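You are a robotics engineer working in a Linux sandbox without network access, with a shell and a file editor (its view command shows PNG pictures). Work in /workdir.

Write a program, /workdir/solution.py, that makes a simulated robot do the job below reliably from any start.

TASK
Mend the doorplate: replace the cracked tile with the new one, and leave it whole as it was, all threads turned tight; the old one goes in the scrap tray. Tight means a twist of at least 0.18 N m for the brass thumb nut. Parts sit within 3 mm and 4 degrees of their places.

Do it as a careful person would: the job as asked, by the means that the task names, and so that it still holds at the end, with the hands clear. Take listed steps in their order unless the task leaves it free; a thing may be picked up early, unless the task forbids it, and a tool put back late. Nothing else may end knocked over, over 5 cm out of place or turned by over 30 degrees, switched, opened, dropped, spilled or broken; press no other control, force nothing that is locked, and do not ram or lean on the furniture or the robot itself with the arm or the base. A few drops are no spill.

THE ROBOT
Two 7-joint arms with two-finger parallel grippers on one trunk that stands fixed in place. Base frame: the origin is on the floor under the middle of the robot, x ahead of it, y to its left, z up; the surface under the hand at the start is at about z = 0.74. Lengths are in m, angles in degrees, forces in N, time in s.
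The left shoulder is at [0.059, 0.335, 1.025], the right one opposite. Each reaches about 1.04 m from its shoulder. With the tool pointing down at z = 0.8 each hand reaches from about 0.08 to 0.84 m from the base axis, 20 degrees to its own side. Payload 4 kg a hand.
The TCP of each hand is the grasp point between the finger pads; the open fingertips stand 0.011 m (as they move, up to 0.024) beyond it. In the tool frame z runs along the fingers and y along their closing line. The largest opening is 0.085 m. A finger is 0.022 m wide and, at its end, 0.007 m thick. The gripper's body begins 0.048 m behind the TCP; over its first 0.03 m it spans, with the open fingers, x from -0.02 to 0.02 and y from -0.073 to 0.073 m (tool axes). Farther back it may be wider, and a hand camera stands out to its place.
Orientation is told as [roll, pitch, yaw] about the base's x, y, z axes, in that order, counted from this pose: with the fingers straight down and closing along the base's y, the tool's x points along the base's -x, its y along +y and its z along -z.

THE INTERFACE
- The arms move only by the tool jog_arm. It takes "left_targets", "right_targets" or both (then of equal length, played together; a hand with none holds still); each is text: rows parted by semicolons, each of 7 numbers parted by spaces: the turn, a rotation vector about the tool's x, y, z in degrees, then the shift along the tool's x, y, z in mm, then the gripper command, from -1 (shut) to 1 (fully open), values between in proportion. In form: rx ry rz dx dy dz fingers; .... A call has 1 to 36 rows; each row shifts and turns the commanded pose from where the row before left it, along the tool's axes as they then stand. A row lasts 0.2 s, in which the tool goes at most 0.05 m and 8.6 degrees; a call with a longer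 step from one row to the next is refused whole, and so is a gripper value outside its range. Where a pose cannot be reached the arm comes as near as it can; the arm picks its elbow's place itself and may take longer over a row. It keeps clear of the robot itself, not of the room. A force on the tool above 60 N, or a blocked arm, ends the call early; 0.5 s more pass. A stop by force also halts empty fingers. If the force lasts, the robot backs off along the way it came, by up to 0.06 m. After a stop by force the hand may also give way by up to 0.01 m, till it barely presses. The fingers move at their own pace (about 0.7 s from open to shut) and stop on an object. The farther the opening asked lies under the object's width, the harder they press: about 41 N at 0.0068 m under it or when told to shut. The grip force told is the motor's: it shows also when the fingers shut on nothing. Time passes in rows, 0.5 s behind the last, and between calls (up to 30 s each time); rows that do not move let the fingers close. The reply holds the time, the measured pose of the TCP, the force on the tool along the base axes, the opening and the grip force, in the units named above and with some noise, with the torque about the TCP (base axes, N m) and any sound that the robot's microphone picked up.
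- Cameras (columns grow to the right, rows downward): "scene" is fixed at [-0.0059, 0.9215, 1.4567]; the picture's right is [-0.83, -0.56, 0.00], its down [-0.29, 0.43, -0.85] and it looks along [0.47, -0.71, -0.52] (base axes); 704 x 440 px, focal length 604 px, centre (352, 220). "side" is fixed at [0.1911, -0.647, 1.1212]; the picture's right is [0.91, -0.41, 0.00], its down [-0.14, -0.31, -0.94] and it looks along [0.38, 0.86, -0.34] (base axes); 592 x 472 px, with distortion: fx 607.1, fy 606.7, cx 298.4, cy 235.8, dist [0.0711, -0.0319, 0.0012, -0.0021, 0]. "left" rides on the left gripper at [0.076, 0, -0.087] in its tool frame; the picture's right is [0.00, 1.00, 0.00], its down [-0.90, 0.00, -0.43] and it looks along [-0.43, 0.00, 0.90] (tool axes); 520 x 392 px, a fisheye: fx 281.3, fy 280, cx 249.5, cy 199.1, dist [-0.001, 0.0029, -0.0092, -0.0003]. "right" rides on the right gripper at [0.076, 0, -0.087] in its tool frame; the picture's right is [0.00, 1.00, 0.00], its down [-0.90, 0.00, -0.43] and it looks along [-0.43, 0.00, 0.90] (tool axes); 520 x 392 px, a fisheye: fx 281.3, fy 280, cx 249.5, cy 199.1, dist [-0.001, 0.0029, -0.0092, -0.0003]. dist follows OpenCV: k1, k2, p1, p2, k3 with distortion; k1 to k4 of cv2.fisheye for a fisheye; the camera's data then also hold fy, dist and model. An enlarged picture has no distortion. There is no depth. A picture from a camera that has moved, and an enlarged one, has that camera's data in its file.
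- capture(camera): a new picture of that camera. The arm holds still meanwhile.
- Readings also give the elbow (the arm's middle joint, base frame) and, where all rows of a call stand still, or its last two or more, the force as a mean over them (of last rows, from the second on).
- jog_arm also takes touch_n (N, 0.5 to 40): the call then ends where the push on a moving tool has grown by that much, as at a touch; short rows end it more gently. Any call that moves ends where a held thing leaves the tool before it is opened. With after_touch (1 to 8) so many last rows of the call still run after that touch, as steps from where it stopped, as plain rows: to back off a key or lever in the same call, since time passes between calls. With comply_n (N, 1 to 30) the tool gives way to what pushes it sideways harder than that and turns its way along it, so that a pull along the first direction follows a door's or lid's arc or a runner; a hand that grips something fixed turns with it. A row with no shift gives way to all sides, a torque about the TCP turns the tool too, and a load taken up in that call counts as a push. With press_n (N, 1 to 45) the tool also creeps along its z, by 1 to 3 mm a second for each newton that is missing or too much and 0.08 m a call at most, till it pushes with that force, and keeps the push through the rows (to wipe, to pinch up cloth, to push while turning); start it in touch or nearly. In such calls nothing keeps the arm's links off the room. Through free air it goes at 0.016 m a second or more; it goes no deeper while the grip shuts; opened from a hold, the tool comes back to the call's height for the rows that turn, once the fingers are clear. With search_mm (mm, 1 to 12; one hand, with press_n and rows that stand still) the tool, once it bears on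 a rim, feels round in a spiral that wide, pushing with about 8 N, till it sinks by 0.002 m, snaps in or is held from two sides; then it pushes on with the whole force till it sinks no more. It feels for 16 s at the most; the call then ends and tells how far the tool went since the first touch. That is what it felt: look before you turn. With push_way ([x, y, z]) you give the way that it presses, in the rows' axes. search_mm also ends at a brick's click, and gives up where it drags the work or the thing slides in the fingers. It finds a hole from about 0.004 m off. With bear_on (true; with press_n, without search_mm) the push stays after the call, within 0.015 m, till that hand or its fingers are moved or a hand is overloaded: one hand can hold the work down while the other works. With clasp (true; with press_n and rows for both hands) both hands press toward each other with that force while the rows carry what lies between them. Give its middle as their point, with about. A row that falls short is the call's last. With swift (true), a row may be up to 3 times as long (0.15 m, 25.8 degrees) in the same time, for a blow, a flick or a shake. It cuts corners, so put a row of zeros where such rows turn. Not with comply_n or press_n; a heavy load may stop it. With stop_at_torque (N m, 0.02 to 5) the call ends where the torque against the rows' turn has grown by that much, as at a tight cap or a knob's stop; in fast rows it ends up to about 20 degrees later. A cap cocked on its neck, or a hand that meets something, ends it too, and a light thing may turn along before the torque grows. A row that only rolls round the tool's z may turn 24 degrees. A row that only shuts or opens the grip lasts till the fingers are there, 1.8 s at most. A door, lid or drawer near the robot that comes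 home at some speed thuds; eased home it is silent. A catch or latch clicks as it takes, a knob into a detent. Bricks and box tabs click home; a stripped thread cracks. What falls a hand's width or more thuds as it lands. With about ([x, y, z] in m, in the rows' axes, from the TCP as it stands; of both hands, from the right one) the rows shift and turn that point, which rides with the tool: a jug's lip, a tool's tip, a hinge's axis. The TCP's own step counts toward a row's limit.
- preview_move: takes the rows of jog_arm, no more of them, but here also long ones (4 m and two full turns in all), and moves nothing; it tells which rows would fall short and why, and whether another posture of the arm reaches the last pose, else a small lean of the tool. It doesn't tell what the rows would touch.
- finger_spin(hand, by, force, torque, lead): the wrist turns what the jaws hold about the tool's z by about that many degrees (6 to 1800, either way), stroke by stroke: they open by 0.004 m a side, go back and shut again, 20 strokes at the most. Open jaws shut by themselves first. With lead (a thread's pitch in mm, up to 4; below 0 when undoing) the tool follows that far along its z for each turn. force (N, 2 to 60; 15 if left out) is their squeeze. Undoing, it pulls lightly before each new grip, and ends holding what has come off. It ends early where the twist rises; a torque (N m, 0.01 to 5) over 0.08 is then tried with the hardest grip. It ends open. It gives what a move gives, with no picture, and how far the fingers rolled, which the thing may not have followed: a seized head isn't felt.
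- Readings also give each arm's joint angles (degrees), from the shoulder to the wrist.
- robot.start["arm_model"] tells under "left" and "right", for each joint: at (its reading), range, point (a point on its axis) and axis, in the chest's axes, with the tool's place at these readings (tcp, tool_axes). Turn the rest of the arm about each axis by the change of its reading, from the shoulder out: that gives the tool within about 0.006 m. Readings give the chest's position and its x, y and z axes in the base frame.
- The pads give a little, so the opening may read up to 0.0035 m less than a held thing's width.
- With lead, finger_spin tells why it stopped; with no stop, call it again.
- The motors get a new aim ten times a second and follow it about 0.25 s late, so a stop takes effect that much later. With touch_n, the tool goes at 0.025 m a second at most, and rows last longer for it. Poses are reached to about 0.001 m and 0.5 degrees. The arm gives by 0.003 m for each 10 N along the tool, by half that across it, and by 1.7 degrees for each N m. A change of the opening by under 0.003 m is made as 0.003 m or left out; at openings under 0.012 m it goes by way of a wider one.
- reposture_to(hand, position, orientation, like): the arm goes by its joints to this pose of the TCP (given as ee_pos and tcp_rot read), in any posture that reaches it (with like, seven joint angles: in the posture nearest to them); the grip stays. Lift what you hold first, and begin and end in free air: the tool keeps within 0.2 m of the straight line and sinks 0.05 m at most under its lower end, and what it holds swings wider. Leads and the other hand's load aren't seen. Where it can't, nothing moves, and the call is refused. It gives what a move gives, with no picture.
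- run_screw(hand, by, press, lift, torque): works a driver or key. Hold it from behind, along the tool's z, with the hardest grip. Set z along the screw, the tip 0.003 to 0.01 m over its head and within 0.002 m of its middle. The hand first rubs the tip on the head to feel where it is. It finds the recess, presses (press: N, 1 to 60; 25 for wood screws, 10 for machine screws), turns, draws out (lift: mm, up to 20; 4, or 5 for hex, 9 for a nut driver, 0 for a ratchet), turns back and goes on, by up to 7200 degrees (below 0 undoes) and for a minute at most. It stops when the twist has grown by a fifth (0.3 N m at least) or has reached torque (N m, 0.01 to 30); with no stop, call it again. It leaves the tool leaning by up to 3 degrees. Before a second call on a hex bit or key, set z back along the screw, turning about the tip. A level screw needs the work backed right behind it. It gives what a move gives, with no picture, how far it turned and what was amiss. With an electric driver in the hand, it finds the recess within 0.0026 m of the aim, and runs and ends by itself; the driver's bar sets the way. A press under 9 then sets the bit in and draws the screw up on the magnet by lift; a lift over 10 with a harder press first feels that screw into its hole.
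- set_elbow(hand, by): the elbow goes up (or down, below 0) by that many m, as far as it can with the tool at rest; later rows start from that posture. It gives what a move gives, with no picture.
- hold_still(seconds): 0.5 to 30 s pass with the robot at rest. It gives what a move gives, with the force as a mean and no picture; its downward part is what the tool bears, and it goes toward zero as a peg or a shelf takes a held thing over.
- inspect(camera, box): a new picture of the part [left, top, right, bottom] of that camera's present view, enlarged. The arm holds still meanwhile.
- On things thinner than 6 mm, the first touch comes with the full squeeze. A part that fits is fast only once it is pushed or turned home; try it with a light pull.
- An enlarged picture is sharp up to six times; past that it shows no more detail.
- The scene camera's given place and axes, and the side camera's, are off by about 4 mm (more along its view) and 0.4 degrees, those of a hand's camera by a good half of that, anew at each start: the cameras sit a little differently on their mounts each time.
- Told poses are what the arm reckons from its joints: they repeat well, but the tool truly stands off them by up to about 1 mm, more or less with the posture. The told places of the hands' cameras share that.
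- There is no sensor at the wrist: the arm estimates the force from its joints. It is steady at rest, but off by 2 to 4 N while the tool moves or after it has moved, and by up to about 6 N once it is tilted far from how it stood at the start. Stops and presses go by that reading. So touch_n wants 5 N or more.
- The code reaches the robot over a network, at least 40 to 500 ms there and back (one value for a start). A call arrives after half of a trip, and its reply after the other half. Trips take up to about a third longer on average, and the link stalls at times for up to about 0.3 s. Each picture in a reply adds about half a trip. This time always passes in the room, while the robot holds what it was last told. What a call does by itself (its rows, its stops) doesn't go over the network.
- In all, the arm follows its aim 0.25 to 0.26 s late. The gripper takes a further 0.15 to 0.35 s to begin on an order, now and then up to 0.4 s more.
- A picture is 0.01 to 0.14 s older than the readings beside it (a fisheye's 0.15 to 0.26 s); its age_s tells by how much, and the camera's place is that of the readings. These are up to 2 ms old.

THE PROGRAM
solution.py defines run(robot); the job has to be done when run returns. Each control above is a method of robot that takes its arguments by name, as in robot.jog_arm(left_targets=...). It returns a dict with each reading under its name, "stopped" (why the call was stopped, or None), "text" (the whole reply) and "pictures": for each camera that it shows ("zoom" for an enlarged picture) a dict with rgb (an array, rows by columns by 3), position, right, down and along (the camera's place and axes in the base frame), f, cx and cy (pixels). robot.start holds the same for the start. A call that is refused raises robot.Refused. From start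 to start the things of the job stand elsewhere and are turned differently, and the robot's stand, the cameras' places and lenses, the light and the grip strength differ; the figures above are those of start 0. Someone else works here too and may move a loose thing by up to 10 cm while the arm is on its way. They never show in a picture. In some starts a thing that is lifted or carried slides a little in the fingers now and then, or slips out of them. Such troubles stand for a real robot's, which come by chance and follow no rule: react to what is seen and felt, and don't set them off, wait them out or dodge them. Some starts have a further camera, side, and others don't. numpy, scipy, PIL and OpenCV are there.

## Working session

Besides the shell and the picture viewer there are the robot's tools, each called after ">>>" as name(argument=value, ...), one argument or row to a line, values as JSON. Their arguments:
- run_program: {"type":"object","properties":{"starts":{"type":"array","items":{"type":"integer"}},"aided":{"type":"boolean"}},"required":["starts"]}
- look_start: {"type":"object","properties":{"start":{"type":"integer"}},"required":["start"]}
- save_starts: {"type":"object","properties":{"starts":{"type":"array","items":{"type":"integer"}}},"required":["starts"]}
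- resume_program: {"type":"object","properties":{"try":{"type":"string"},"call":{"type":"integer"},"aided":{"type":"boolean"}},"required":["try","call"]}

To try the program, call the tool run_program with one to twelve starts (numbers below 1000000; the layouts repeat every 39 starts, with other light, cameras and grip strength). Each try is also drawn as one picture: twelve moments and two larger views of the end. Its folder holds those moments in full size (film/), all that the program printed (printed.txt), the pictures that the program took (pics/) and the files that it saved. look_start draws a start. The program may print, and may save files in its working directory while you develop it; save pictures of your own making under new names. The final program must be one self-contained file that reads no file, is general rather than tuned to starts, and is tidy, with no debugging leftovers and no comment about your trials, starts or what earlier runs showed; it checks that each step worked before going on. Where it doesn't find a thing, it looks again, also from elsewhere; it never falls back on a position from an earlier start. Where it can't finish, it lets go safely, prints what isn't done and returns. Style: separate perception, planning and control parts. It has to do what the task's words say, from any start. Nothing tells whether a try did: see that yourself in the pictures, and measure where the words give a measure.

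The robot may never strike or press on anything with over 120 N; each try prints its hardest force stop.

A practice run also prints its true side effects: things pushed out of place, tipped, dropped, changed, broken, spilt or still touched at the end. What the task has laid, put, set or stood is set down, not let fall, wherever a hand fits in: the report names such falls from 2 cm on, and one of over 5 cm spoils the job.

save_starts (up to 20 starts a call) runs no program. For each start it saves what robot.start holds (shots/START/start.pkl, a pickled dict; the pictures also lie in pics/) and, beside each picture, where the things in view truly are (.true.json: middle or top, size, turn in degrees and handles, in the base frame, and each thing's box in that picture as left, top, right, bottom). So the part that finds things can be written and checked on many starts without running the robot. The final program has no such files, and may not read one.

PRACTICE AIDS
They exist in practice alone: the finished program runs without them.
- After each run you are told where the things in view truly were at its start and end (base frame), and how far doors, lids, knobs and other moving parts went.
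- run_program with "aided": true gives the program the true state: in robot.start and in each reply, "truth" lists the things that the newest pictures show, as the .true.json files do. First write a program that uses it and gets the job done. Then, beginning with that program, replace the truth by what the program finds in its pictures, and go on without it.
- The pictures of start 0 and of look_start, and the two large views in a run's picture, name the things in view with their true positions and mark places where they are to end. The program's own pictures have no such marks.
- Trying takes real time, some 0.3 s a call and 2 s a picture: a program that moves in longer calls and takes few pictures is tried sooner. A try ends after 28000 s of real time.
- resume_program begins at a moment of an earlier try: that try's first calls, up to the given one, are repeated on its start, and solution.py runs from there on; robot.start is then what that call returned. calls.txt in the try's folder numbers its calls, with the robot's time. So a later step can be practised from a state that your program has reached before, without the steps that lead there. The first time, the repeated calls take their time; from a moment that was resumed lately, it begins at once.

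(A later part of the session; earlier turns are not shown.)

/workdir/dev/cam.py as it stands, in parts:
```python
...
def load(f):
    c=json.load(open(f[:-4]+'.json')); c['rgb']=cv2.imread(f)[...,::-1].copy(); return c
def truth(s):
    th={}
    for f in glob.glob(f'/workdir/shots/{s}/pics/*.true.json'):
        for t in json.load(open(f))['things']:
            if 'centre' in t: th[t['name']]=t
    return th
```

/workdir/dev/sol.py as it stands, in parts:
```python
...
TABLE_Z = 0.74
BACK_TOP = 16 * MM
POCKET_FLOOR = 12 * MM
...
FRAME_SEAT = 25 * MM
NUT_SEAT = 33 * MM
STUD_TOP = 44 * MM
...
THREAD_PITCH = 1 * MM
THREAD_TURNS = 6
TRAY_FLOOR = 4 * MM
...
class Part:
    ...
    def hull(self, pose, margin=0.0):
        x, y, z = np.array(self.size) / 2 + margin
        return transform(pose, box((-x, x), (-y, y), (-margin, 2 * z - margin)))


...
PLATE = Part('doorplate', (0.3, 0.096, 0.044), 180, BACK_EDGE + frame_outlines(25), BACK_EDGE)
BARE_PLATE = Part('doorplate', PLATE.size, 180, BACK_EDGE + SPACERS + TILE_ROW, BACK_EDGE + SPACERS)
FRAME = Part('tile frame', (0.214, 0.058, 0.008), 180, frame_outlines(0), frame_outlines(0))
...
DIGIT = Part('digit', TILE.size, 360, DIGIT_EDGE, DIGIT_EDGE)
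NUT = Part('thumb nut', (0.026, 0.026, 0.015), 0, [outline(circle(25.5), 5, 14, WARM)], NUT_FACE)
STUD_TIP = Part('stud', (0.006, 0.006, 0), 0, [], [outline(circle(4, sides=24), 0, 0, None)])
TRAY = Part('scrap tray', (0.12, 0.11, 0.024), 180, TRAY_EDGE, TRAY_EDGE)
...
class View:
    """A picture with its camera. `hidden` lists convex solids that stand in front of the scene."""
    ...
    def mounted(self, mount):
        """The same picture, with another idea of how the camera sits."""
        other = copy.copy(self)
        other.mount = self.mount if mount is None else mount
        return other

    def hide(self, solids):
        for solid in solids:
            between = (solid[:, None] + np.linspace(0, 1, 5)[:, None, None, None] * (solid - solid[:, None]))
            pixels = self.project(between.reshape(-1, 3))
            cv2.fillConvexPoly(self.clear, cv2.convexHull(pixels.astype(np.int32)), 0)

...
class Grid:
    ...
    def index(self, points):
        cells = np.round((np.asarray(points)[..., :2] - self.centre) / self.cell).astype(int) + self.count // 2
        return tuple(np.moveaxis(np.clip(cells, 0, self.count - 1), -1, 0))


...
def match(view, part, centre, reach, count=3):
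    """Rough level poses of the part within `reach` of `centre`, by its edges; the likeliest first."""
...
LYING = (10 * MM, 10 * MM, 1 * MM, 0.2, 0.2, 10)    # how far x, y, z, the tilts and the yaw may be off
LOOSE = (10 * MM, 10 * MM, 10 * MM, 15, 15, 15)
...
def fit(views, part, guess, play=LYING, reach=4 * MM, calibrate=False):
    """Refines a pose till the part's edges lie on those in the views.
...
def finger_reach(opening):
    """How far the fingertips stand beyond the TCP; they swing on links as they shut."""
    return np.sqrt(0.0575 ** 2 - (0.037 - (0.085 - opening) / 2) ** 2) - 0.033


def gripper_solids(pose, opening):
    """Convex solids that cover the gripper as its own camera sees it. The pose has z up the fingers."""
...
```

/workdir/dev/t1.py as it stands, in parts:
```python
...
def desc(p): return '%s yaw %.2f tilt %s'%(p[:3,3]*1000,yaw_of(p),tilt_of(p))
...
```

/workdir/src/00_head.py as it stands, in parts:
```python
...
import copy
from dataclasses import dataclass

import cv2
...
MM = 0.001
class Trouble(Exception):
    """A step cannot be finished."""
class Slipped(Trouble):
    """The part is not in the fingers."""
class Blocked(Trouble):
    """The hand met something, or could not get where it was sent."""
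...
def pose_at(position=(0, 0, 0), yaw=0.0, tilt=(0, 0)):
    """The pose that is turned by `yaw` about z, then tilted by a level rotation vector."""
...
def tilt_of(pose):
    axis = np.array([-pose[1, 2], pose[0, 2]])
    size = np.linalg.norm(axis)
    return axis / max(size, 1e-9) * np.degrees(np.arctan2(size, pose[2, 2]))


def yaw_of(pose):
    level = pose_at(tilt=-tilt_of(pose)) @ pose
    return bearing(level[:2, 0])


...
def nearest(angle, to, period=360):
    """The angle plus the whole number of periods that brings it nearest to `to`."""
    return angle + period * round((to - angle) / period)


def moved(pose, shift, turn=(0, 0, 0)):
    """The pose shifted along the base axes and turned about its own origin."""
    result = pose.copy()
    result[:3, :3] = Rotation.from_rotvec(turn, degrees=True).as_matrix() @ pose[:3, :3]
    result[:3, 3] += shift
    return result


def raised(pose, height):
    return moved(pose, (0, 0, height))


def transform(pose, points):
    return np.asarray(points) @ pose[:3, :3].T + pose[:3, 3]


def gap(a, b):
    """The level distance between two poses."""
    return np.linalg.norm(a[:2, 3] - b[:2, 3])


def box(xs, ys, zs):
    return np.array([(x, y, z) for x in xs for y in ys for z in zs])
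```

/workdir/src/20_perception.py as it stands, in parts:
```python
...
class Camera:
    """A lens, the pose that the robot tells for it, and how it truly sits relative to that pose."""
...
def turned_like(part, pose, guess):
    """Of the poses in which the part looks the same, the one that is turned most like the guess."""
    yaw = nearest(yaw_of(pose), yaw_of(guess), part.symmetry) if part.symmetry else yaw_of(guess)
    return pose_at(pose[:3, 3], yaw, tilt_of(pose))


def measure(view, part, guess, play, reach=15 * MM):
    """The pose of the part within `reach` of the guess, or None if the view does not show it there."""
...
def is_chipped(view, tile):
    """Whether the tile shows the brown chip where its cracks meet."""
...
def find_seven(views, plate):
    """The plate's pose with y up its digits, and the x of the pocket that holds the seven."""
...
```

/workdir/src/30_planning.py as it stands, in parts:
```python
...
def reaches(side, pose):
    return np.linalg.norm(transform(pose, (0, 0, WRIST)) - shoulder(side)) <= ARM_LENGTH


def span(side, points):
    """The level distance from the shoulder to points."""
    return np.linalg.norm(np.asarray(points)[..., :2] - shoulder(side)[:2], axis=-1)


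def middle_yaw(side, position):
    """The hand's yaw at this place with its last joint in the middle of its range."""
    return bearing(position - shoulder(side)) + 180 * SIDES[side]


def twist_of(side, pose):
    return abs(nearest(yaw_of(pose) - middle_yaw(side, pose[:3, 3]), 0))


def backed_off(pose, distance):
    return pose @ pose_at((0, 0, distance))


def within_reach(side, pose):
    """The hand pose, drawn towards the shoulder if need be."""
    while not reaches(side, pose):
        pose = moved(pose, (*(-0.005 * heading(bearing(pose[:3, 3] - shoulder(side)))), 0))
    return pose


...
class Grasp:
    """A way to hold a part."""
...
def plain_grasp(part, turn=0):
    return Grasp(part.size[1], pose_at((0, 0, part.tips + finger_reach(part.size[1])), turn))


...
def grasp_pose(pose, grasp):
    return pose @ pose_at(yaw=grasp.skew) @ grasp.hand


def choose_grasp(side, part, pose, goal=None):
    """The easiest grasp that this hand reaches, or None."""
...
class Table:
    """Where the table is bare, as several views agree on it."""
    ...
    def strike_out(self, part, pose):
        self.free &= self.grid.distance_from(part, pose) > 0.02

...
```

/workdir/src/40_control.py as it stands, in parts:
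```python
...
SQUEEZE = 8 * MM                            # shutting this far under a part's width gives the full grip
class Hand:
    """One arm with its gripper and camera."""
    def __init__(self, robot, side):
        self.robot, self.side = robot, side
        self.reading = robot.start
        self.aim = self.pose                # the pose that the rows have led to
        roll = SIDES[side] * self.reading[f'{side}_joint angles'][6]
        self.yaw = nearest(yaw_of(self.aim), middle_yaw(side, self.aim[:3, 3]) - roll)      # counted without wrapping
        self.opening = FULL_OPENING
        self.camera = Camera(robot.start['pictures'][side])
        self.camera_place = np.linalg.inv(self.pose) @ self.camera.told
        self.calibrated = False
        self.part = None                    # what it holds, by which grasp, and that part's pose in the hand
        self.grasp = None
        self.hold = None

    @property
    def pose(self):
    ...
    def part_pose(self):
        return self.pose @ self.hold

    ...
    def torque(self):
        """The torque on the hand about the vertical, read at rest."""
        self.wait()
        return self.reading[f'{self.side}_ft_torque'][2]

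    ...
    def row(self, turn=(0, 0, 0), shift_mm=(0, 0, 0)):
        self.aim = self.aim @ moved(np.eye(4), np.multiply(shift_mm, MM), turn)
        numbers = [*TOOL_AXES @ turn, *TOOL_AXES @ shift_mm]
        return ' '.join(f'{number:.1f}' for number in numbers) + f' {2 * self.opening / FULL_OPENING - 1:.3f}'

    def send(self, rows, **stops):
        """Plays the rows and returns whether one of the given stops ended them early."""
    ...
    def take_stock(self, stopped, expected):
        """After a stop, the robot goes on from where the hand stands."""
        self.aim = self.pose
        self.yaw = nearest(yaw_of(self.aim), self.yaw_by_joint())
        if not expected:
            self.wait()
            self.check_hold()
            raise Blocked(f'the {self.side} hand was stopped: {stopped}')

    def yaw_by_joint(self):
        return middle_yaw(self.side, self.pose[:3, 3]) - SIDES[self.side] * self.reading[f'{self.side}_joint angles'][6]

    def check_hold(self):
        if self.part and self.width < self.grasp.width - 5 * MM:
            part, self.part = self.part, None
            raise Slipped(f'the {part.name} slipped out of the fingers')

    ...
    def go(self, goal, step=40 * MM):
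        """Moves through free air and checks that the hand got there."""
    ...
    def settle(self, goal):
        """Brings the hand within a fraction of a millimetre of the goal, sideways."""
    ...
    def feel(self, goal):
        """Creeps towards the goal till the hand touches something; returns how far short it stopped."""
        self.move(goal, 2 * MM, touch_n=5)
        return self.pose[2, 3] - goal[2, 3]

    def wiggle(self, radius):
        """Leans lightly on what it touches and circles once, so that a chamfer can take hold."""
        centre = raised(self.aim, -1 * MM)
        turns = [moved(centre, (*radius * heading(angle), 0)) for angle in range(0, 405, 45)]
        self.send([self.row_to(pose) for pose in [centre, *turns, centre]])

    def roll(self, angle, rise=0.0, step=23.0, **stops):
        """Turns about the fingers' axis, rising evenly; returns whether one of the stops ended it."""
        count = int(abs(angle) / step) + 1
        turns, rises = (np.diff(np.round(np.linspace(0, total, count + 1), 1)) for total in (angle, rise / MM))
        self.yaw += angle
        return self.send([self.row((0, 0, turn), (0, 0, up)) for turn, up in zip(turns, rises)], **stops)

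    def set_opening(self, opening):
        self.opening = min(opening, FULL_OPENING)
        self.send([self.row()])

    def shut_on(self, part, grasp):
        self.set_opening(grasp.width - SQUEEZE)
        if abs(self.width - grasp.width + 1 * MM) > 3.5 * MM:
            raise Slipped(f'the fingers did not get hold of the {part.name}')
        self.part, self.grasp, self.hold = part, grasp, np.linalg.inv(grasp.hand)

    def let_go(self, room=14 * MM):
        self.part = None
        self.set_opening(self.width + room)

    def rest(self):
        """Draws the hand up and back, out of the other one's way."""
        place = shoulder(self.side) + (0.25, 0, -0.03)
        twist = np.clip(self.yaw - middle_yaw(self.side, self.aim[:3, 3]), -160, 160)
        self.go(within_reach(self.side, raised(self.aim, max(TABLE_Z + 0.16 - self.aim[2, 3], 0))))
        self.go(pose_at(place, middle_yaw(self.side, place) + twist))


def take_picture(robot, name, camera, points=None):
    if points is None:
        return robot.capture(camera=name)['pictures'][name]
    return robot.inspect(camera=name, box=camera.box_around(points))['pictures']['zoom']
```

```bash
cd /workdir && cat >> src/40_control.py <<'E'
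NUT_OPENING = 35 * MM
NUT_SHUT = NUT.size[1] - SQUEEZE
TIGHT = 0.27                # N m: the twist asked for, with a margin for the arm's coarse sense of torque


def stroke_end(hand, flats, way):
    """The yaw near one end of the wrist's range at which the pads meet the nut's flats."""
    return nearest(flats, middle_yaw(hand.side, hand.aim[:3, 3]) + 160 * way, NUT_FLATS)


def wind(hand, yaw, height):
    """Turns the open fingers round the nut to a new yaw and height."""
    hand.roll(yaw - hand.yaw, height - hand.aim[2, 3], opening=NUT_OPENING)


def turn_nut(hand, angle, press, step=23.0, **stops):
    """Grips the nut, leans on it to keep the loose plate still, and turns it along its thread."""
    hand.opening = NUT_SHUT
    hand.send([hand.row(), hand.row(shift_mm=(0, 0, -press / MM))])
    if hand.width < NUT.size[1] - 5 * MM:
        raise Slipped('the thumb nut is not between the fingers')
    return hand.roll(angle, angle / 360 * THREAD_PITCH, step, **stops)


def unscrew(hand, seat, turns):
    """Turns the nut off, stroke by stroke, and keeps hold of it. `seat` is the hand's pose at the tight nut."""
    turned = 0
    while turned < turns * 360:
        wind(hand, stroke_end(hand, yaw_of(seat), -1), seat[2, 3] + min(turned / 360, THREAD_TURNS) * THREAD_PITCH)
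        angle = stroke_end(hand, yaw_of(seat), 1) - hand.yaw
        turn_nut(hand, angle, 0)
        turned += angle
    hand.shut_on(NUT, plain_grasp(NUT))


def screw_down(hand, seat):
    """Turns the held nut down from the start of its thread; returns the twist reached, 0 if it never got tight."""
    hand.part = None
    flats, turned, twist = hand.yaw, 0, 0
    while turned < (THREAD_TURNS + 4) * 360 and twist < TIGHT:
        to_go = max(THREAD_TURNS * 360 - turned, 0)
        height = seat[2, 3] + to_go / 360 * THREAD_PITCH
        end = stroke_end(hand, flats, -1)
        if hand.yaw - end < NUT_FLATS:
            wind(hand, stroke_end(hand, hand.yaw, 1), height)
        elif turned:
            hand.go(pose_at([*seat[:2, 3], height], hand.yaw))
        start = hand.yaw
        near_seat = to_go - (start - end) < 180
        stopped = turn_nut(hand, end - start, *((4 * MM, 6) if near_seat else (1.5 * MM, 23)), stop_at_torque=0.15)
        turned += max(start - hand.yaw, NUT_FLATS * stopped)
        if stopped:
            loaded = hand.torque()
            hand.set_opening(NUT_OPENING)
            twist = loaded - hand.torque()
    hand.set_opening(NUT_OPENING)
    return twist if twist >= TIGHT else 0


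E
python3 - <<'E'
p='/workdir/src/40_control.py'; s=open(p).read()
i=s.index('    def roll('); j=s.index('    def set_opening')
s=s[:i]+'''    def roll(self, angle, rise=0.0, step=23.0, opening=None, **stops):
        """Turns about the fingers' axis, rising evenly; returns whether one of the stops ended it."""
        rows = []
        if opening:
            self.opening = opening
            rows.append(self.row())
        count = int(max(abs(angle) / step, abs(rise) / (2 * MM))) + 1
        turns, rises = (np.diff(np.round(np.linspace(0, total, count + 1), 1)) for total in (angle, rise / MM))
        self.yaw += angle
        return self.send(rows + [self.row((0, 0, turn), (0, 0, up)) for turn, up in zip(turns, rises)], **stops)

'''+s[j:]
open(p,'w').write(s)
E
cat > src/50_job.py <<'E'
# ======================================================================================
# The job
# ======================================================================================

WORK_AREA = (0.6, -0.05), 0.55      # the middle and the radius of what the hands can reach


class Bench:
    """What is known of the things on the table, and the ways of looking that keep it up to date."""

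    def __init__(self, robot):
        self.robot = robot
        self.hands = {side: Hand(robot, side) for side in SIDES}
        self.cameras = {name: Camera(picture) for name, picture in robot.start['pictures'].items() if name not in SIDES}
        self.active = None
        self.z = TABLE_Z
        self.table = None
        self.plate = None
        self.plate_home = None
        self.plate_shape = PLATE
        self.things = {}            # what lies loose on the table: name -> (part, pose)

    def use(self, hand):
        """Gives the bench to this hand."""
        if self.active is not hand:
            for other in self.hands.values():
                if other is not hand:
                    other.rest()
            self.active = hand
        if not hand.calibrated and self.table:
            self.calibrate(hand)

    def travel(self, hand, goal):
        height = self.z + 0.085
        if hand.part:
            height = self.z + CARRY_HEIGHT + hand.pose[2, 3] - hand.part_pose[2, 3]
        hand.travel(goal, height)

    def look(self, name, points=None):
        """A view from the named camera, with whatever its hand holds masked out."""
        if name in self.cameras:
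            return View(take_picture(self.robot, name, self.cameras[name], points))
        hand = self.hands[name]
        view = hand.look(points)
        if hand.part:
            view.hide(hand.part.hull(hand.part_pose, 2 * MM))
        return view

    def viewpoints(self, hand, pose, height):
        """Takes the hand over the pose and yields at three yaws, so that no glare spoils every view."""
        place = within_reach(hand.side, pose_at([*pose[:2, 3], self.z + height]))[:3, 3]
        way = 1 if hand.yaw < middle_yaw(hand.side, hand.aim[:3, 3]) else -1
        for turn in (-120, 0, 120):
            self.travel(hand, pose_at(place, middle_yaw(hand.side, place) + way * turn))
            yield

    def is_it(self, view, part, pose):
        """Tells the part from pictures of it, from its twin and from a nut that is already on its stud."""
        if pose is None or not -0.012 < pose[2, 3] - self.z < 0.055 or np.linalg.norm(tilt_of(pose)) > 35:
            return False
        if part in (NEW_TILE, OLD_TILE):
            return is_chipped(view, pose) == (part is OLD_TILE)
        return True

    def scan(self, name, part, middle, reach, heights=(0,), skip=()):
        """Looks over an area for the part, then at the likely places enlarged."""
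        whole = self.look(name)
        found = [hit for height in heights for hit in match(whole, part, [*middle, self.z + height], reach)]
        for score, guess in sorted(found, key=lambda hit: -hit[0])[:4]:
            if score > 0.28 and all(gap(guess, other) > 0.02 for other in skip):
                view = self.look(name, part.hull(guess, 0.02))
                pose = measure(view, part, guess, LOOSE)
                if self.is_it(view, part, pose):
                    return pose
        return None

    def search(self, part, heights=(0,), skip=()):
        """Finds the part anywhere on the table: with every camera as it stands, then with the hands elsewhere."""
        def sweeps():
            yield from ('right', *self.cameras, 'left')
            for hand in self.hands.values():
                if self.active in (None, hand) or not self.active.part:
                    self.use(hand)
                    for x, y in ((0.45, 0.05), (0.5, 0.3)):
                        for _ in self.viewpoints(hand, pose_at((x, y * SIDES[hand.side], 0)), 0.29):
                            yield hand.side
                    hand.rest()
            yield from self.cameras

        for name in sweeps():
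            pose = self.scan(name, part, *WORK_AREA, heights, skip)
            if pose is not None:
                return pose
        raise Trouble(f'the {part.name} is nowhere to be seen')

    def locate(self, hand, part, guess, play=LOOSE, skip=()):
        """The part's pose: where it should be, else near there from other sides, else anywhere."""
        view = self.look(hand.side, part.hull(guess, 0.015))
        pose = measure(view, part, guess, play)
        if self.is_it(view, part, pose):
            return pose
        heights = (0,) if part.name == PLATE.name else (3 * MM, BACK_TOP, NUT_SEAT)
        for _ in self.viewpoints(hand, guess, 0.15):
            pose = self.scan(hand.side, part, guess[:2, 3], 0.2, heights, skip)
            if pose is not None:
                break
        else:
            pose = self.search(part, heights, skip)
            self.use(hand)
        return turned_like(part, pose, guess)

    def see_plate(self, hand):
        pose = self.locate(hand, self.plate_shape, self.plate, LYING)
        self.plate = pose_at([*pose[:2, 3], self.z], yaw_of(pose))

    def approach_plate(self, hand, hover):
        """Brings the hand to a pose in the plate's frame and sees that the plate is still there."""
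        self.use(hand)
        for _ in range(3):
            before = self.plate
            self.travel(hand, within_reach(hand.side, before @ hover))
            self.see_plate(hand)
            if not differs(before, self.plate):
                return
            self.plate_home = self.plate @ np.linalg.inv(before) @ self.plate_home
        raise Trouble('the doorplate does not stay put')

    def calibrate(self, hand):
        """Finds how the hand's camera sits, from views of the plate from three sides; returns the views."""
        for _ in range(3):
            views = [hand.look() for _ in self.viewpoints(hand, self.plate, 0.13)]
            play = LYING if self.table else (*LYING[:2], 5 * MM, *LYING[3:])
            found = fit(views, self.plate_shape, self.plate, play, 8 * MM, calibrate=True)
            if found.good:
                hand.camera.mount, hand.calibrated = found.mount, True
                self.plate = pose_at([*found.pose[:2, 3], self.z], yaw_of(found.pose))
                return views
            self.see_plate(hand)
        raise Trouble(f'the {hand.side} camera gives no steady view of the doorplate')

    def free_spot(self, part, near, sides, yaws, **needs):
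        others = list(self.things.values())
        if part is not PLATE:
            others.append((PLATE, self.plate))
        return self.table.spot(part, near, sides, others, yaws, **needs)


def differs(a, b, distance=8 * MM, angle=8):
    change = np.linalg.inv(a) @ b
    return np.linalg.norm(change[:3, 3]) > distance or Rotation.from_matrix(change[:3, :3]).magnitude() > np.radians(angle)


class Job:
    """The steps of the repair. Each one looks first and checks its result."""

    def __init__(self, robot):
        self.bench = Bench(robot)
        self.hand = None            # the hand that works at the plate
        self.pocket = None          # the seat of the seven, in the plate's frame
        self.tight = []             # the studs whose nuts are done up

    def steps(self):
        nuts = list(zip(('left', 'right'), STUDS_X))
        return [('finding the things', self.survey),
                ('measuring the doorplate', self.study_plate),
                *[(f'taking off the {name} nut', partial(self.take_off_nut, x)) for name, x in nuts],
                ('taking off the frame', self.take_off_frame),
                ('putting the cracked tile in the scrap tray', self.scrap_old_tile),
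                ('fitting the new tile', self.fit_new_tile),
                ('fitting the frame', self.fit_frame),
                *[(f'doing up the {name} nut', partial(self.fit_nut, x)) for name, x in nuts],
                ('leaving the doorplate where it lay', self.put_plate_back)]

    # ---- finding ---------------------------------------------------------------------

    def survey(self):
        bench = self.bench
        plate = bench.search(PLATE)
        bench.plate = pose_at([*plate[:2, 3], bench.z], yaw_of(plate))
        bench.things[TRAY.name] = TRAY, bench.search(TRAY)
        bench.things[NEW_TILE.name] = NEW_TILE, bench.search(NEW_TILE, (8 * MM,), [plate])
        spans = {side: span(side, plate[:3, 3]) for side in SIDES}
        self.hand = bench.hands['right' if spans['right'] < UPRIGHT_REACH else min(spans, key=spans.get)]

    def study_plate(self):
        """Calibrates the camera, feels how high the plate lies, reads its digits and maps the table."""
        bench, hand = self.bench, self.hand
        wide = [View(bench.robot.start['pictures'][side], hidden=gripper_solids(other.start, FULL_OPENING))
                for side, other in bench.hands.items()]
        bench.use(hand)
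        views = bench.calibrate(hand)
        self.feel_height()
        found = fit(views, PLATE, bench.plate, (*LYING[:2], 0.1 * MM, 0.03, 0.03, 5), 8 * MM, calibrate=True)
        hand.camera.mount = found.mount
        views = [view.mounted(found.mount) for view in views]
        bench.plate, x = find_seven(views, pose_at([*found.pose[:2, 3], bench.z], yaw_of(found.pose)))
        bench.plate_home = bench.plate
        bench.table = Table(views + wide, bench.plate)
        self.pocket = pose_at((x, 0, POCKET_FLOOR))

    def feel_height(self):
        """Sets the fingertips on the plate's back, on both sides of the frame."""
        bench, hand = self.bench, self.hand
        hand.set_opening(0.075)
        touch = self.easiest(pose_at((0, 0, BACK_TOP + finger_reach(0.075))))
        goal = bench.plate @ touch
        if not reaches(hand.side, raised(goal, LOOK_HEIGHT)):
            return
        bench.travel(hand, raised(goal, 0.035))
        error = hand.feel(raised(goal, -10 * MM)) - 10 * MM
        hand.go(raised(goal, LOOK_HEIGHT))
        if abs(error) < 8 * MM:
            bench.z += error
            bench.plate = raised(bench.plate, error)

    def easiest(self, local):
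        """Of a hand pose in the plate's frame and the same turned by half, the one that twists the wrist less."""
        return min((local, local @ pose_at(yaw=180)), key=lambda pose: twist_of(self.hand.side, self.bench.plate @ pose))

    # ---- picking and placing -----------------------------------------------------------

    def handle(self, hand, part, pose, deliver, goal=None):
        """Picks the part up and calls `deliver`, which returns None when done and else where the part now lies.

        A part that has moved, or has slipped, is looked for again. One that this hand cannot take
        upright is first brought to a free place where it can.
        """
        bench = self.bench
        for _ in range(10):
            user = hand if hand.part else self.choose_hand(hand, part, pose)
            try:
                if not user.part:
                    guess, grasp = pose, choose_grasp(user.side, part, pose, goal)
                    pose = self.look_before_grasp(user, part, guess, grasp)
                    if differs(guess, pose):
                        continue
                    self.pick(user, part, pose, grasp)
                pose = deliver() if user is hand and user.grasp.plain else self.park(user, [hand.side])
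                if pose is None:
                    return
            except Slipped as slip:
                print(f'{slip}; looking for it again')
                if user.last_held is not None:
                    pose = pose_at([*user.last_held[:2, 3], bench.z], yaw_of(user.last_held))
                self.withdraw(user)
        raise Trouble(f'the {part.name} could not be brought to its place')

    def choose_hand(self, hand, part, pose):
        for user in (hand, *self.bench.hands.values()):
            if choose_grasp(user.side, part, pose):
                return user
        raise Trouble(f'the {part.name} lies out of reach')

    def look_before_grasp(self, hand, part, guess, grasp):
        bench = self.bench
        bench.use(hand)
        hand.opening = min(grasp.width + 0.016 + abs(grasp.skew) * 0.7 * MM, FULL_OPENING)
        bench.travel(hand, backed_off(grasp_pose(guess, grasp), LOOK_HEIGHT))
        pose = bench.locate(hand, part, guess, skip=[bench.plate @ pose_at((x, 0, 0)) for x in self.tight])
        tilt = tilt_of(pose) if np.linalg.norm(tilt_of(pose)) > 3 else (0, 0)
        return pose_at([*pose[:2, 3], max(pose[2, 3], bench.z)], yaw_of(pose), tilt)

    def grip(self, hand, part, pose, grasp):
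        goal = grasp_pose(pose, grasp)
        hand.last_held = None
        self.bench.travel(hand, backed_off(goal, 0.035))
        if hand.feel(goal) > 2.5 * MM:
            raise Slipped(f'the fingers met something on their way down to the {part.name}')
        hand.shut_on(part, grasp)

    def pick(self, hand, part, pose, grasp):
        self.grip(hand, part, pose, grasp)
        self.lift(hand)

    def lift(self, hand):
        height = max(self.bench.z + CARRY_HEIGHT - hand.part_pose[2, 3], 0.015)
        hand.go(raised(hand.aim, height), 6 * MM)

    def withdraw(self, hand):
        """Opens the fingers and draws them back."""
        if hand.part or hand.opening < hand.width + 4 * MM:
            hand.let_go()
        hand.go(backed_off(hand.aim, 0.02), 10 * MM)
        hand.go(within_reach(hand.side, raised(hand.aim, max(self.bench.z + 0.09 - hand.aim[2, 3], 0.02))))

    def carry_over(self, hand, place):
        self.bench.travel(hand, raised(place, self.bench.z + CARRY_HEIGHT - place[2, 3]) @ np.linalg.inv(hand.hold))

    def see_hold(self, hand, points=()):
        """Measures how the part lies in the fingers; returns the view, which shows the points too."""
        view = hand.look(np.vstack([hand.part.hull(hand.part_pose, 4 * MM), *points]))
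        pose = measure(view, hand.part, hand.part_pose, HELD)
        if pose is not None:
            hand.hold = np.linalg.inv(hand.pose) @ pose
        view.hide(hand.part.hull(hand.part_pose, 1 * MM))
        return view

    def set_down(self, hand, place):
        """Lowers the held part till it stands; lets go only if that is at the height of the place."""
        self.carry_over(hand, place)
        self.see_hold(hand)
        goal = place @ np.linalg.inv(hand.hold)
        hand.go(raised(goal, 0.035))
        if abs(hand.feel(raised(goal, -5 * MM)) - 5 * MM) > 3 * MM:
            self.lift(hand)
            return False
        self.withdraw(hand)
        return True

    def park(self, hand, sides=()):
        """Sets the held part down on bare table that the given hands reach too; returns its pose."""
        bench, part = self.bench, hand.part
        for _ in range(4):
            yaws = yaw_of(hand.part_pose) + (np.array([0, 15, -15, 30, -30, 45, -45, 60, -60, 90]) if part is FRAME else [0])
            spot = bench.free_spot(part, hand.part_pose, [hand.side, *sides], yaws, room=0.03 if hand.grasp.plain else 0.08)
            if part is not FRAME:
                limit = 150 if hand.grasp.plain else 0
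                twist = hand.yaw - middle_yaw(hand.side, spot[:3, 3])
                spot = spot @ pose_at(yaw=np.clip(twist, -limit, limit) - twist)
            if self.set_down(hand, spot):
                return spot
            bench.table.strike_out(part, spot)
        raise Trouble(f'the {part.name} finds no firm place on the table')

    def put_aside(self, name):
        """Parks the held part and sees that it lies there."""
        part = self.hand.part
        self.bench.things[name] = part, self.bench.locate(self.hand, part, self.park(self.hand))

    def fit_in(self, seat, entry):
        """Lowers the held part into its seat on the plate, which it enters `entry` higher up."""
        bench, hand = self.bench, self.hand
        for nudge in ((0, 0), (0, 0), (0, 0), (0.6, 0), (-0.6, 0), (0, 0.6), (0, -0.6), (1.1, 0), (-1.1, 0)):
            goal = self.take_aim(seat) @ pose_at([*np.multiply(nudge, MM), 0]) @ np.linalg.inv(hand.hold)
            hand.go(raised(goal, entry + 8 * MM))
            hand.settle(raised(goal, entry + 2 * MM))
            short = hand.feel(raised(goal, -3 * MM)) - 3 * MM
            if short > 1.8 * MM and hand.part is NUT:
                hand.wiggle(0.7 * MM)
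                short = hand.feel(raised(goal, -3 * MM)) - 3 * MM
            if short < 1.8 * MM:
                return
            self.lift(hand)
        raise Trouble(f'the {hand.part.name} does not go into its place')

    def take_aim(self, seat):
        """Holds the part by its seat and measures both in one picture; returns the seat's pose."""
        bench, hand = self.bench, self.hand
        for _ in range(3):
            before = bench.plate
            aside = (hand.part is NUT) * 0.02 * (before @ seat @ np.linalg.inv(hand.hold))[:3, 0]
            self.carry_over(hand, moved(before @ seat, aside))
            nearby = transform(hand.pose, box((-0.11, 0), (-0.056, 0.056), (0,))) * (1, 1, 0) + (0, 0, bench.z + BACK_TOP)
            view = self.see_hold(hand, [nearby])
            found = fit([view], BACK if hand.part is NUT else bench.plate_shape, before, KNOWN)
            if found.support > 0.5:
                bench.plate = pose_at([*found.pose[:2, 3], bench.z], yaw_of(found.pose))
                break
            bench.see_plate(hand)
            if not differs(before, bench.plate):
                return bench.plate @ seat
            bench.plate_home = bench.plate @ np.linalg.inv(before) @ bench.plate_home
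        else:
            raise Trouble('the doorplate does not stay put')
        plate = pose_at((found.pose @ seat)[:3, 3], yaw_of(found.pose)) @ pose_at(-seat[:3, 3])
        if hand.part is NUT:
            tip = fit([view], STUD_TIP, plate @ pose_at((seat[0, 3], 0, STUD_TOP)), (1 * MM, 1 * MM, 0.01 * MM, 0.01, 0.01, 0.01), 1.5 * MM)
            if tip.good:
                plate = tip.pose @ pose_at((-seat[0, 3], 0, -STUD_TOP))
        return plate @ seat

    def misplaced(self, part, seat):
        """Looks at a part that was let go in its seat; returns None if it lies right, else its pose."""
        bench, hand = self.bench, self.hand
        bench.see_plate(hand)
        pose = bench.locate(hand, part, bench.plate @ seat, (*LYING[:2], 3 * MM, 3, 3, 5))
        return pose if differs(bench.plate @ seat, pose, 2.5 * MM, 3) else None

    def slide_plate(self, goal):
        """Draws the plate over the table by its frame."""
        bench, hand = self.bench, self.hand
        seat = pose_at((0, 0, FRAME_SEAT))
        local = self.easiest(seat @ plain_grasp(FRAME).hand)
        hand.opening = 0.075
        bench.approach_plate(hand, backed_off(local, LOOK_HEIGHT))
        self.grip(hand, FRAME, bench.plate @ seat, Grasp(FRAME.size[1], np.linalg.inv(seat) @ local))
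        goal = goal()
        hand.settle(goal @ local)
        bench.plate = goal
        self.withdraw(hand)
        bench.see_plate(hand)

    # ---- the steps ---------------------------------------------------------------------

    def draw_plate_near(self):
        bench, side = self.bench, self.hand.side
        studs = [(x, 0, 0) for x in STUDS_X]
        if span(side, transform(bench.plate, studs)).max() > UPRIGHT_REACH + 0.01:
            self.slide_plate(lambda: bench.free_spot(PLATE, bench.plate, [side], [yaw_of(bench.plate)], works=studs))

    def nut_grip(self, x):
        """The hand's pose at the tight nut, in the plate's frame."""
        return pose_at((x, 0, NUT_SEAT)) @ plain_grasp(NUT).hand

    def take_off_nut(self, x):
        bench, hand = self.bench, self.hand
        self.draw_plate_near()
        self.free_nut(x)
        self.handle(hand, NUT, hand.part_pose, partial(self.put_aside, x))

    def free_nut(self, x):
        """Undoes the nut and lifts it off its stud."""
        bench, hand = self.bench, self.hand
        position = (bench.plate @ self.nut_grip(x))[:3, 3]
        start = nearest(yaw_of(bench.plate), middle_yaw(hand.side, position) - 150, NUT_FLATS)
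        local = self.nut_grip(x) @ pose_at(yaw=start - yaw_of(bench.plate))
        hand.opening = NUT_OPENING + 5 * MM
        bench.approach_plate(hand, backed_off(local, LOOK_HEIGHT))
        seat = bench.plate @ local
        hand.go(backed_off(seat, 0.025))
        if hand.feel(seat) > 2.5 * MM:
            raise Blocked('the fingers met something on their way down to the thumb nut')
        turn_nut(hand, NUT_FLATS, 4 * MM, 5)
        wind(hand, hand.yaw, seat[2, 3])
        before = bench.plate
        turned = measure(bench.look(hand.side), PLATE, before, LYING, 0.08)
        if turned is not None and differs(before, turned, 0.03, 15):
            raise Trouble('the doorplate turns along with the thumb nut')
        for turns in (THREAD_TURNS + 0.7, 1.5, 1.5):
            unscrew(hand, seat, turns)
            hand.go(raised(hand.aim, 0.015), 4 * MM)
            plate = measure(bench.look(hand.side), PLATE, before, LOOSE)
            if plate is None or transform(plate, (x, 0, 0))[2] < bench.z + 5 * MM:
                return
            hand.go(raised(hand.aim, -0.015), 4 * MM)
            hand.let_go()
            seat = raised(seat, (turns > THREAD_TURNS) * (THREAD_TURNS - 1) * THREAD_PITCH)
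        raise Trouble('the thumb nut does not come off its stud')

    def take_off_frame(self):
        bench, seat = self.bench, pose_at((0, 0, FRAME_SEAT))
        bench.approach_plate(self.hand, backed_off(self.easiest(seat @ plain_grasp(FRAME).hand), LOOK_HEIGHT))
        self.handle(self.hand, FRAME, bench.plate @ seat, partial(self.put_aside, FRAME.name))
        bench.plate_shape = BARE_PLATE

    def scrap_old_tile(self):
        bench = self.bench
        bench.approach_plate(self.hand, backed_off(self.easiest(self.pocket @ plain_grasp(OLD_TILE).hand), LOOK_HEIGHT))
        tray = bench.things[TRAY.name][1]
        hand = self.hand
        if span(hand.side, tray[:3, 3]) > UPRIGHT_REACH - 0.03:
            hand = bench.hands[min(SIDES, key=lambda side: span(side, tray[:3, 3]))]

        def deliver():
            for _ in range(3):
                guess = bench.things[TRAY.name][1]
                twist = hand.yaw - middle_yaw(hand.side, guess[:3, 3])
                yaw = yaw_of(hand.part_pose) + np.clip(twist, -150, 150) - twist
                self.carry_over(hand, pose_at([*guess[:2, 3], bench.z], yaw))
                tray = bench.locate(hand, TRAY, pose_at([*guess[:2, 3], bench.z], yaw_of(guess)), LYING)
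                bench.things[TRAY.name] = TRAY, tray
                place = pose_at([*tray[:2, 3], bench.z + TRAY_FLOOR], yaw)
                if gap(guess, tray) < 0.02 and self.set_down(hand, place):
                    pose = bench.locate(hand, OLD_TILE, place)
                    return pose if differs(place, pose, 0.025, 30) else None
            raise Trouble('the cracked tile does not come to rest in the scrap tray')

        self.handle(hand, OLD_TILE, bench.plate @ self.pocket, deliver)

    def fit_part(self, part, seat, entry):
        def deliver():
            self.fit_in(seat, entry)
            self.withdraw(self.hand)
            self.bench.plate_shape = PLATE if part is FRAME else BARE_PLATE
            return self.misplaced(part, seat)

        self.handle(self.hand, part, self.bench.things.pop(part.name)[1], deliver, self.bench.plate @ seat)

    def fit_new_tile(self):
        self.fit_part(NEW_TILE, self.pocket, BACK_TOP - POCKET_FLOOR)

    def fit_frame(self):
        self.fit_part(FRAME, pose_at((0, 0, FRAME_SEAT)), STUD_TOP - FRAME_SEAT)

    def fit_nut(self, x):
        bench, hand = self.bench, self.hand
        thread_start = NUT_SEAT + THREAD_TURNS * THREAD_PITCH

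        def deliver():
            local = self.easiest(self.nut_grip(x))
            self.fit_in(pose_at((x, 0, thread_start), yaw_of(local @ hand.hold)), STUD_TOP - thread_start)
            twist = screw_down(hand, pose_at([*hand.part_pose[:2, 3], (bench.plate @ local)[2, 3]]))
            self.withdraw(hand)
            pose = self.misplaced(NUT, pose_at((x, 0, NUT_SEAT)))
            if pose is None and twist:
                print(f'The thumb nut is done up with {twist:.2f} N m.')
                return None
            raise Trouble('the thumb nut does not get tight on its seat')

        self.draw_plate_near()
        self.handle(hand, NUT, bench.things.pop(x)[1], deliver)
        self.tight.append(x)

    def put_plate_back(self):
        bench = self.bench
        for _ in range(2):
            if differs(bench.plate_home, bench.plate, 1.5 * MM, 1.5):
                self.slide_plate(lambda: bench.plate_home)

    def finish(self):
        """Sets down whatever is still held and takes the hands away."""
        for hand in self.bench.hands.values():
            with suppress(Trouble, self.bench.robot.Refused):
                if hand.part and hand.part_pose[2, 3] > self.bench.z + STUD_TOP:
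                    self.park(hand)
            with suppress(Trouble, self.bench.robot.Refused):
                if hand.part:
                    hand.feel(raised(hand.aim, self.bench.z - hand.part_pose[2, 3]))
                if hand.aim[2, 3] < self.bench.z + 0.08:
                    self.withdraw(hand)
            with suppress(Trouble, self.bench.robot.Refused):
                hand.rest()


def run(robot):
    job = Job(robot)
    steps = job.steps()
    try:
        while steps:
            steps[0][1]()
            steps.pop(0)
        print('The doorplate is mended.')
    except (Trouble, robot.Refused) as trouble:
        print(f'Stopped because {trouble}. Not done: ' + ', '.join(name for name, _ in steps) + '.')
    job.finish()
E
python3 - <<'E'
p='/workdir/src/00_head.py'; s=open(p).read()
s=s.replace('from dataclasses import dataclass\n','from contextlib import suppress\nfrom dataclasses import dataclass\nfrom functools import partial\n'); open(p,'w').write(s)
p='/workdir/src/40_control.py'; s=open(p).read()
s=s.replace("        self.aim = self.pose                # the pose","        self.start = self.pose\n        self.aim = self.pose                # the pose")
s=s.replace("        self.hold = None\n","        self.hold = None\n        self.last_held = None               # where a part was when it slipped\n")
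s=s.replace("            part, self.part = self.part, None\n","            part, self.part, self.last_held = self.part, None, self.part_pose\n")
s=s.replace('''        roll = SIDES[side] * self.reading[f'{side}_joint angles'][6]
        self.yaw = nearest(yaw_of(self.aim), middle_yaw(side, self.aim[:3, 3]) - roll)      # counted without wrapping
''','''        self.yaw = self.measured_yaw()      # of the aim, counted without wrapping
''')
s=s.replace("        self.yaw = nearest(yaw_of(self.aim), self.yaw_by_joint())\n","        self.yaw = self.measured_yaw()\n")
s=s.replace('''    def yaw_by_joint(self):
        return middle_yaw(self.side, self.pose[:3, 3]) - SIDES[self.side] * self.reading[f'{self.side}_joint angles'][6]
''','''    def measured_yaw(self):
        roll = SIDES[self.side] * self.reading[f'{self.side}_joint angles'][6]
        return nearest(yaw_of(self.pose), middle_yaw(self.side, self.pose[:3, 3]) - roll)
''')
open(p,'w').write(s)
E
cat > dev/debug.py <<'E'


# ---------------- development logging (not part of the final file) ----------------
import pickle, traceback, time as _time
np.set_printoptions(precision=1, suppress=True, linewidth=200)
_LOG = open('log.txt', 'w', buffering=1)
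_S = {'t': 0, 'calls': 0, 'pics': [], 'depth': 0}
def _p(*a): print('%6.1f c%d' % (_S['t'], _S['calls']), *a, file=_LOG)
def _d(p): return 'None' if p is None else '%s y%.1f t%s' % (p[:3, 3] * 1000, yaw_of(p), tilt_of(p))
class _Robot:
    def __init__(s, r): s.r = r; s.start = r.start; s.Refused = r.Refused
    def __getattr__(s, n):
        def f(**k):
            try: out = getattr(s.r, n)(**k)
            except s.r.Refused as e: _p('REFUSED', n, k, e); raise
            _S['calls'] += 1; _S['t'] = out.get('time_s', _S['t'])
            if out.get('stopped') and 'as much as was asked' not in out['stopped']: _p('   stopped:', out['stopped'][:200])
            for key in out:
                if 'sound' in key or 'heard' in key: _p('   SOUND', key, out[key])
            return out
        return f
def _wrap(owner, name, say):
    old = getattr(owner, name) if owner else globals()[name]
    def new(*a, **k):
        out = old(*a, **k); text = say(out, *a, **k)
        if text: _p(text)
        return out
    setattr(owner, name, new) if owner else globals().__setitem__(name, new)
_wrap(None, 'fit', lambda o, views, part, guess, *a, **k: '      fit %s %.2f/%.2f %s d%s' % (part.name, o.support, o.in_view, _d(o.pose), (o.pose[:3, 3] - guess[:3, 3]) * 1000) + (' mount %s' % _d(o.mount) if k.get('calibrate') else ''))
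_wrap(None, 'measure', lambda o, view, part, *a, **k: '    MEASURE FAILED %s' % part.name if o is None else None)
_wrap(None, 'match', lambda o, view, part, c, reach, *a, **k: '      match %s r%.2f %s' % (part.name, reach, ' '.join('%.2f%s' % (s, p[:2, 3] * 1000) for s, p in o)))
_wrap(None, 'choose_grasp', lambda o, side, part, *a, **k: None if o is None or o.plain else '    grasp %s skew %d %s' % (side, o.skew, _d(o.hand)))
_wrap(Hand, 'feel', lambda o, h, goal: '  feel %s short %.1f xy%s F%s w%.1f %s' % (h.side, o * 1000, (h.pose[:2, 3] - goal[:2, 3]) * 1000, np.array(h.reading[h.side + '_ft_force']), h.width * 1000, 'touch' if h.reading['stopped'] else ''))
_wrap(Hand, 'settle', lambda o, h, goal: '  settle err%s yaw %.2f' % ((h.pose[:3, 3] - goal[:3, 3]) * 1000, nearest(yaw_of(h.pose) - yaw_of(goal), 0)))
_wrap(Hand, 'torque', lambda o, h: '  torque %.3f F%s z%.1f' % (o, np.array(h.reading[h.side + '_ft_force']), h.pose[2, 3] * 1000))
_wrap(Hand, 'shut_on', lambda o, h, part, g: '  shut %s w%.1f f%.0f %s' % (part.name, h.width * 1000, h.reading[h.side + '_gripper_force'], _d(h.pose)))
_wrap(Hand, 'wiggle', lambda o, h, r: '  WIGGLE z%.1f' % (h.pose[2, 3] * 1000))
_wrap(None, 'turn_nut', lambda o, h, angle, *a, **k: '  turn %.0f stop %s yaw %.0f w%.1f z%.1f F%s T%.2f j7 %.0f' % (angle, o, h.yaw, h.width * 1000, h.pose[2, 3] * 1000, np.array(h.reading[h.side + '_ft_force']), h.reading[h.side + '_ft_torque'][2], h.reading[h.side + '_joint angles'][6]))
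_wrap(Job, 'see_hold', lambda o, j, h, *a: '  hold %s' % _d(h.hold))
_wrap(Job, 'park', lambda o, j, h, *a: '  parked %s' % _d(o))
_wrap(Job, 'feel_height', lambda o, j: '  level %.1f' % (j.bench.z * 1000))
_wrap(Job, 'slide_plate', lambda o, j, g: '  SLID to %s' % _d(j.bench.plate))
_steps = Job.steps
def _logged(job):
    def one(name, step):
        def f():
            _p('==', name, _d(job.bench.plate))
            pickle.dump({'bench': {k: v for k, v in vars(job.bench).items() if k in ('z', 'plate', 'plate_home')}, 'things': {k: (p.name, q) for k, (p, q) in job.bench.things.items()}}, open('state_%03d.pkl' % _S['calls'], 'wb'))
            try: step()
            except Exception: _p(traceback.format_exc()); raise
            if name.startswith('measuring'): cv2.imwrite('table.png', job.bench.table.free[::-1, ::-1].astype('u1') * 255)
        return name, f
    return [one(*s) for s in _steps(job)]
Job.steps = _logged
_run = run
def run(robot):
    t = _time.time(); _run(_Robot(robot)); _p('end'); print('sim %.0f s, real %.0f s' % (_S['t'], _time.time() - t))
E
cat > build.sh <<'E'
#!/bin/bash
# build.sh [final]: joins the parts; without "final" the development logging is added
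cd /workdir; cat src/[0-9]*.py > dev/sol.py
if [ "$1" = final ]; then cp dev/sol.py solution.py; else cat dev/sol.py dev/debug.py > solution.py; fi
python3 -m pyflakes dev/sol.py 2>/dev/null
E
./build.sh; cat > dev/t8.py <<'E'
from t1 import *
from cam import truth
for s in (0,2,3,9,13,21):
    d=pickle.load(open(f'runs/014_start{s}/data.pkl','rb')); b=d['truth']['doorplate back']; V=[View(l['pic']) for l in d['log'] if l['tag']=='plate'][:3]
    f=fit(V,PLATE,pose_at([*b['centre'][:2],.74],b['yaw']),LYING,8*MM,True); V=[v.mounted(f.mount) for v in V]
    print(s,'%.2f'%f.support,np.array([fit(V,DIGIT,f.pose@pose_at(yaw=t)@pose_at((x,0,POCKET_FLOOR)),KNOWN,2*MM).support for t in (0,180) for x in POCKETS_X]),[is_chipped(v,f.pose@pose_at((0,0,POCKET_FLOOR))) for v in V])
for s in (1,24,25,27,30):
    t=truth(s)['new tile']; g=choose_grasp('right',NEW_TILE,pose_at([*t['centre'][:2],.748],t['yaw'])); print(s,g and (g.width,g.skew,desc(g.hand)))
E
python3 dev/t8.py
```

```text
0 0.85 [0.23 0.69 0.25 0.17 0.09 0.18] [np.True_, np.True_, np.True_]
2 0.88 [0.34 0.67 0.24 0.16 0.09 0.18] [np.True_, np.True_, np.True_]
3 0.82 [0.24 0.7  0.24 0.18 0.09 0.18] [np.True_, np.True_, np.True_]
9 0.87 [0.34 0.73 0.19 0.17 0.11 0.17] [np.True_, np.True_, np.True_]
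13 0.81 [0.16 0.71 0.21 0.15 0.1  0.16] [np.True_, np.True_, np.True_]
21 0.89 [0.34 0.65 0.24 0.13 0.09 0.17] [np.True_, np.True_, np.True_]
1 (0.05, 10, '[ 5.13  0.   25.73] yaw 0.00 tilt [-0. 40.]')
24 (0.044, 0, '[ 0.    1.51 27.12] yaw 90.00 tilt [-30.   0.]')
25 (0.05, 15, '[ 7.14  0.   25.19] yaw 0.00 tilt [-0. 45.]')
27 (0.044, 5, '[-0.   -5.77 26.49] yaw -90.00 tilt [40. -0.]')
30 (0.044, 0, '[ 0.    1.51 27.12] yaw 90.00 tilt [-30.   0.]')
```

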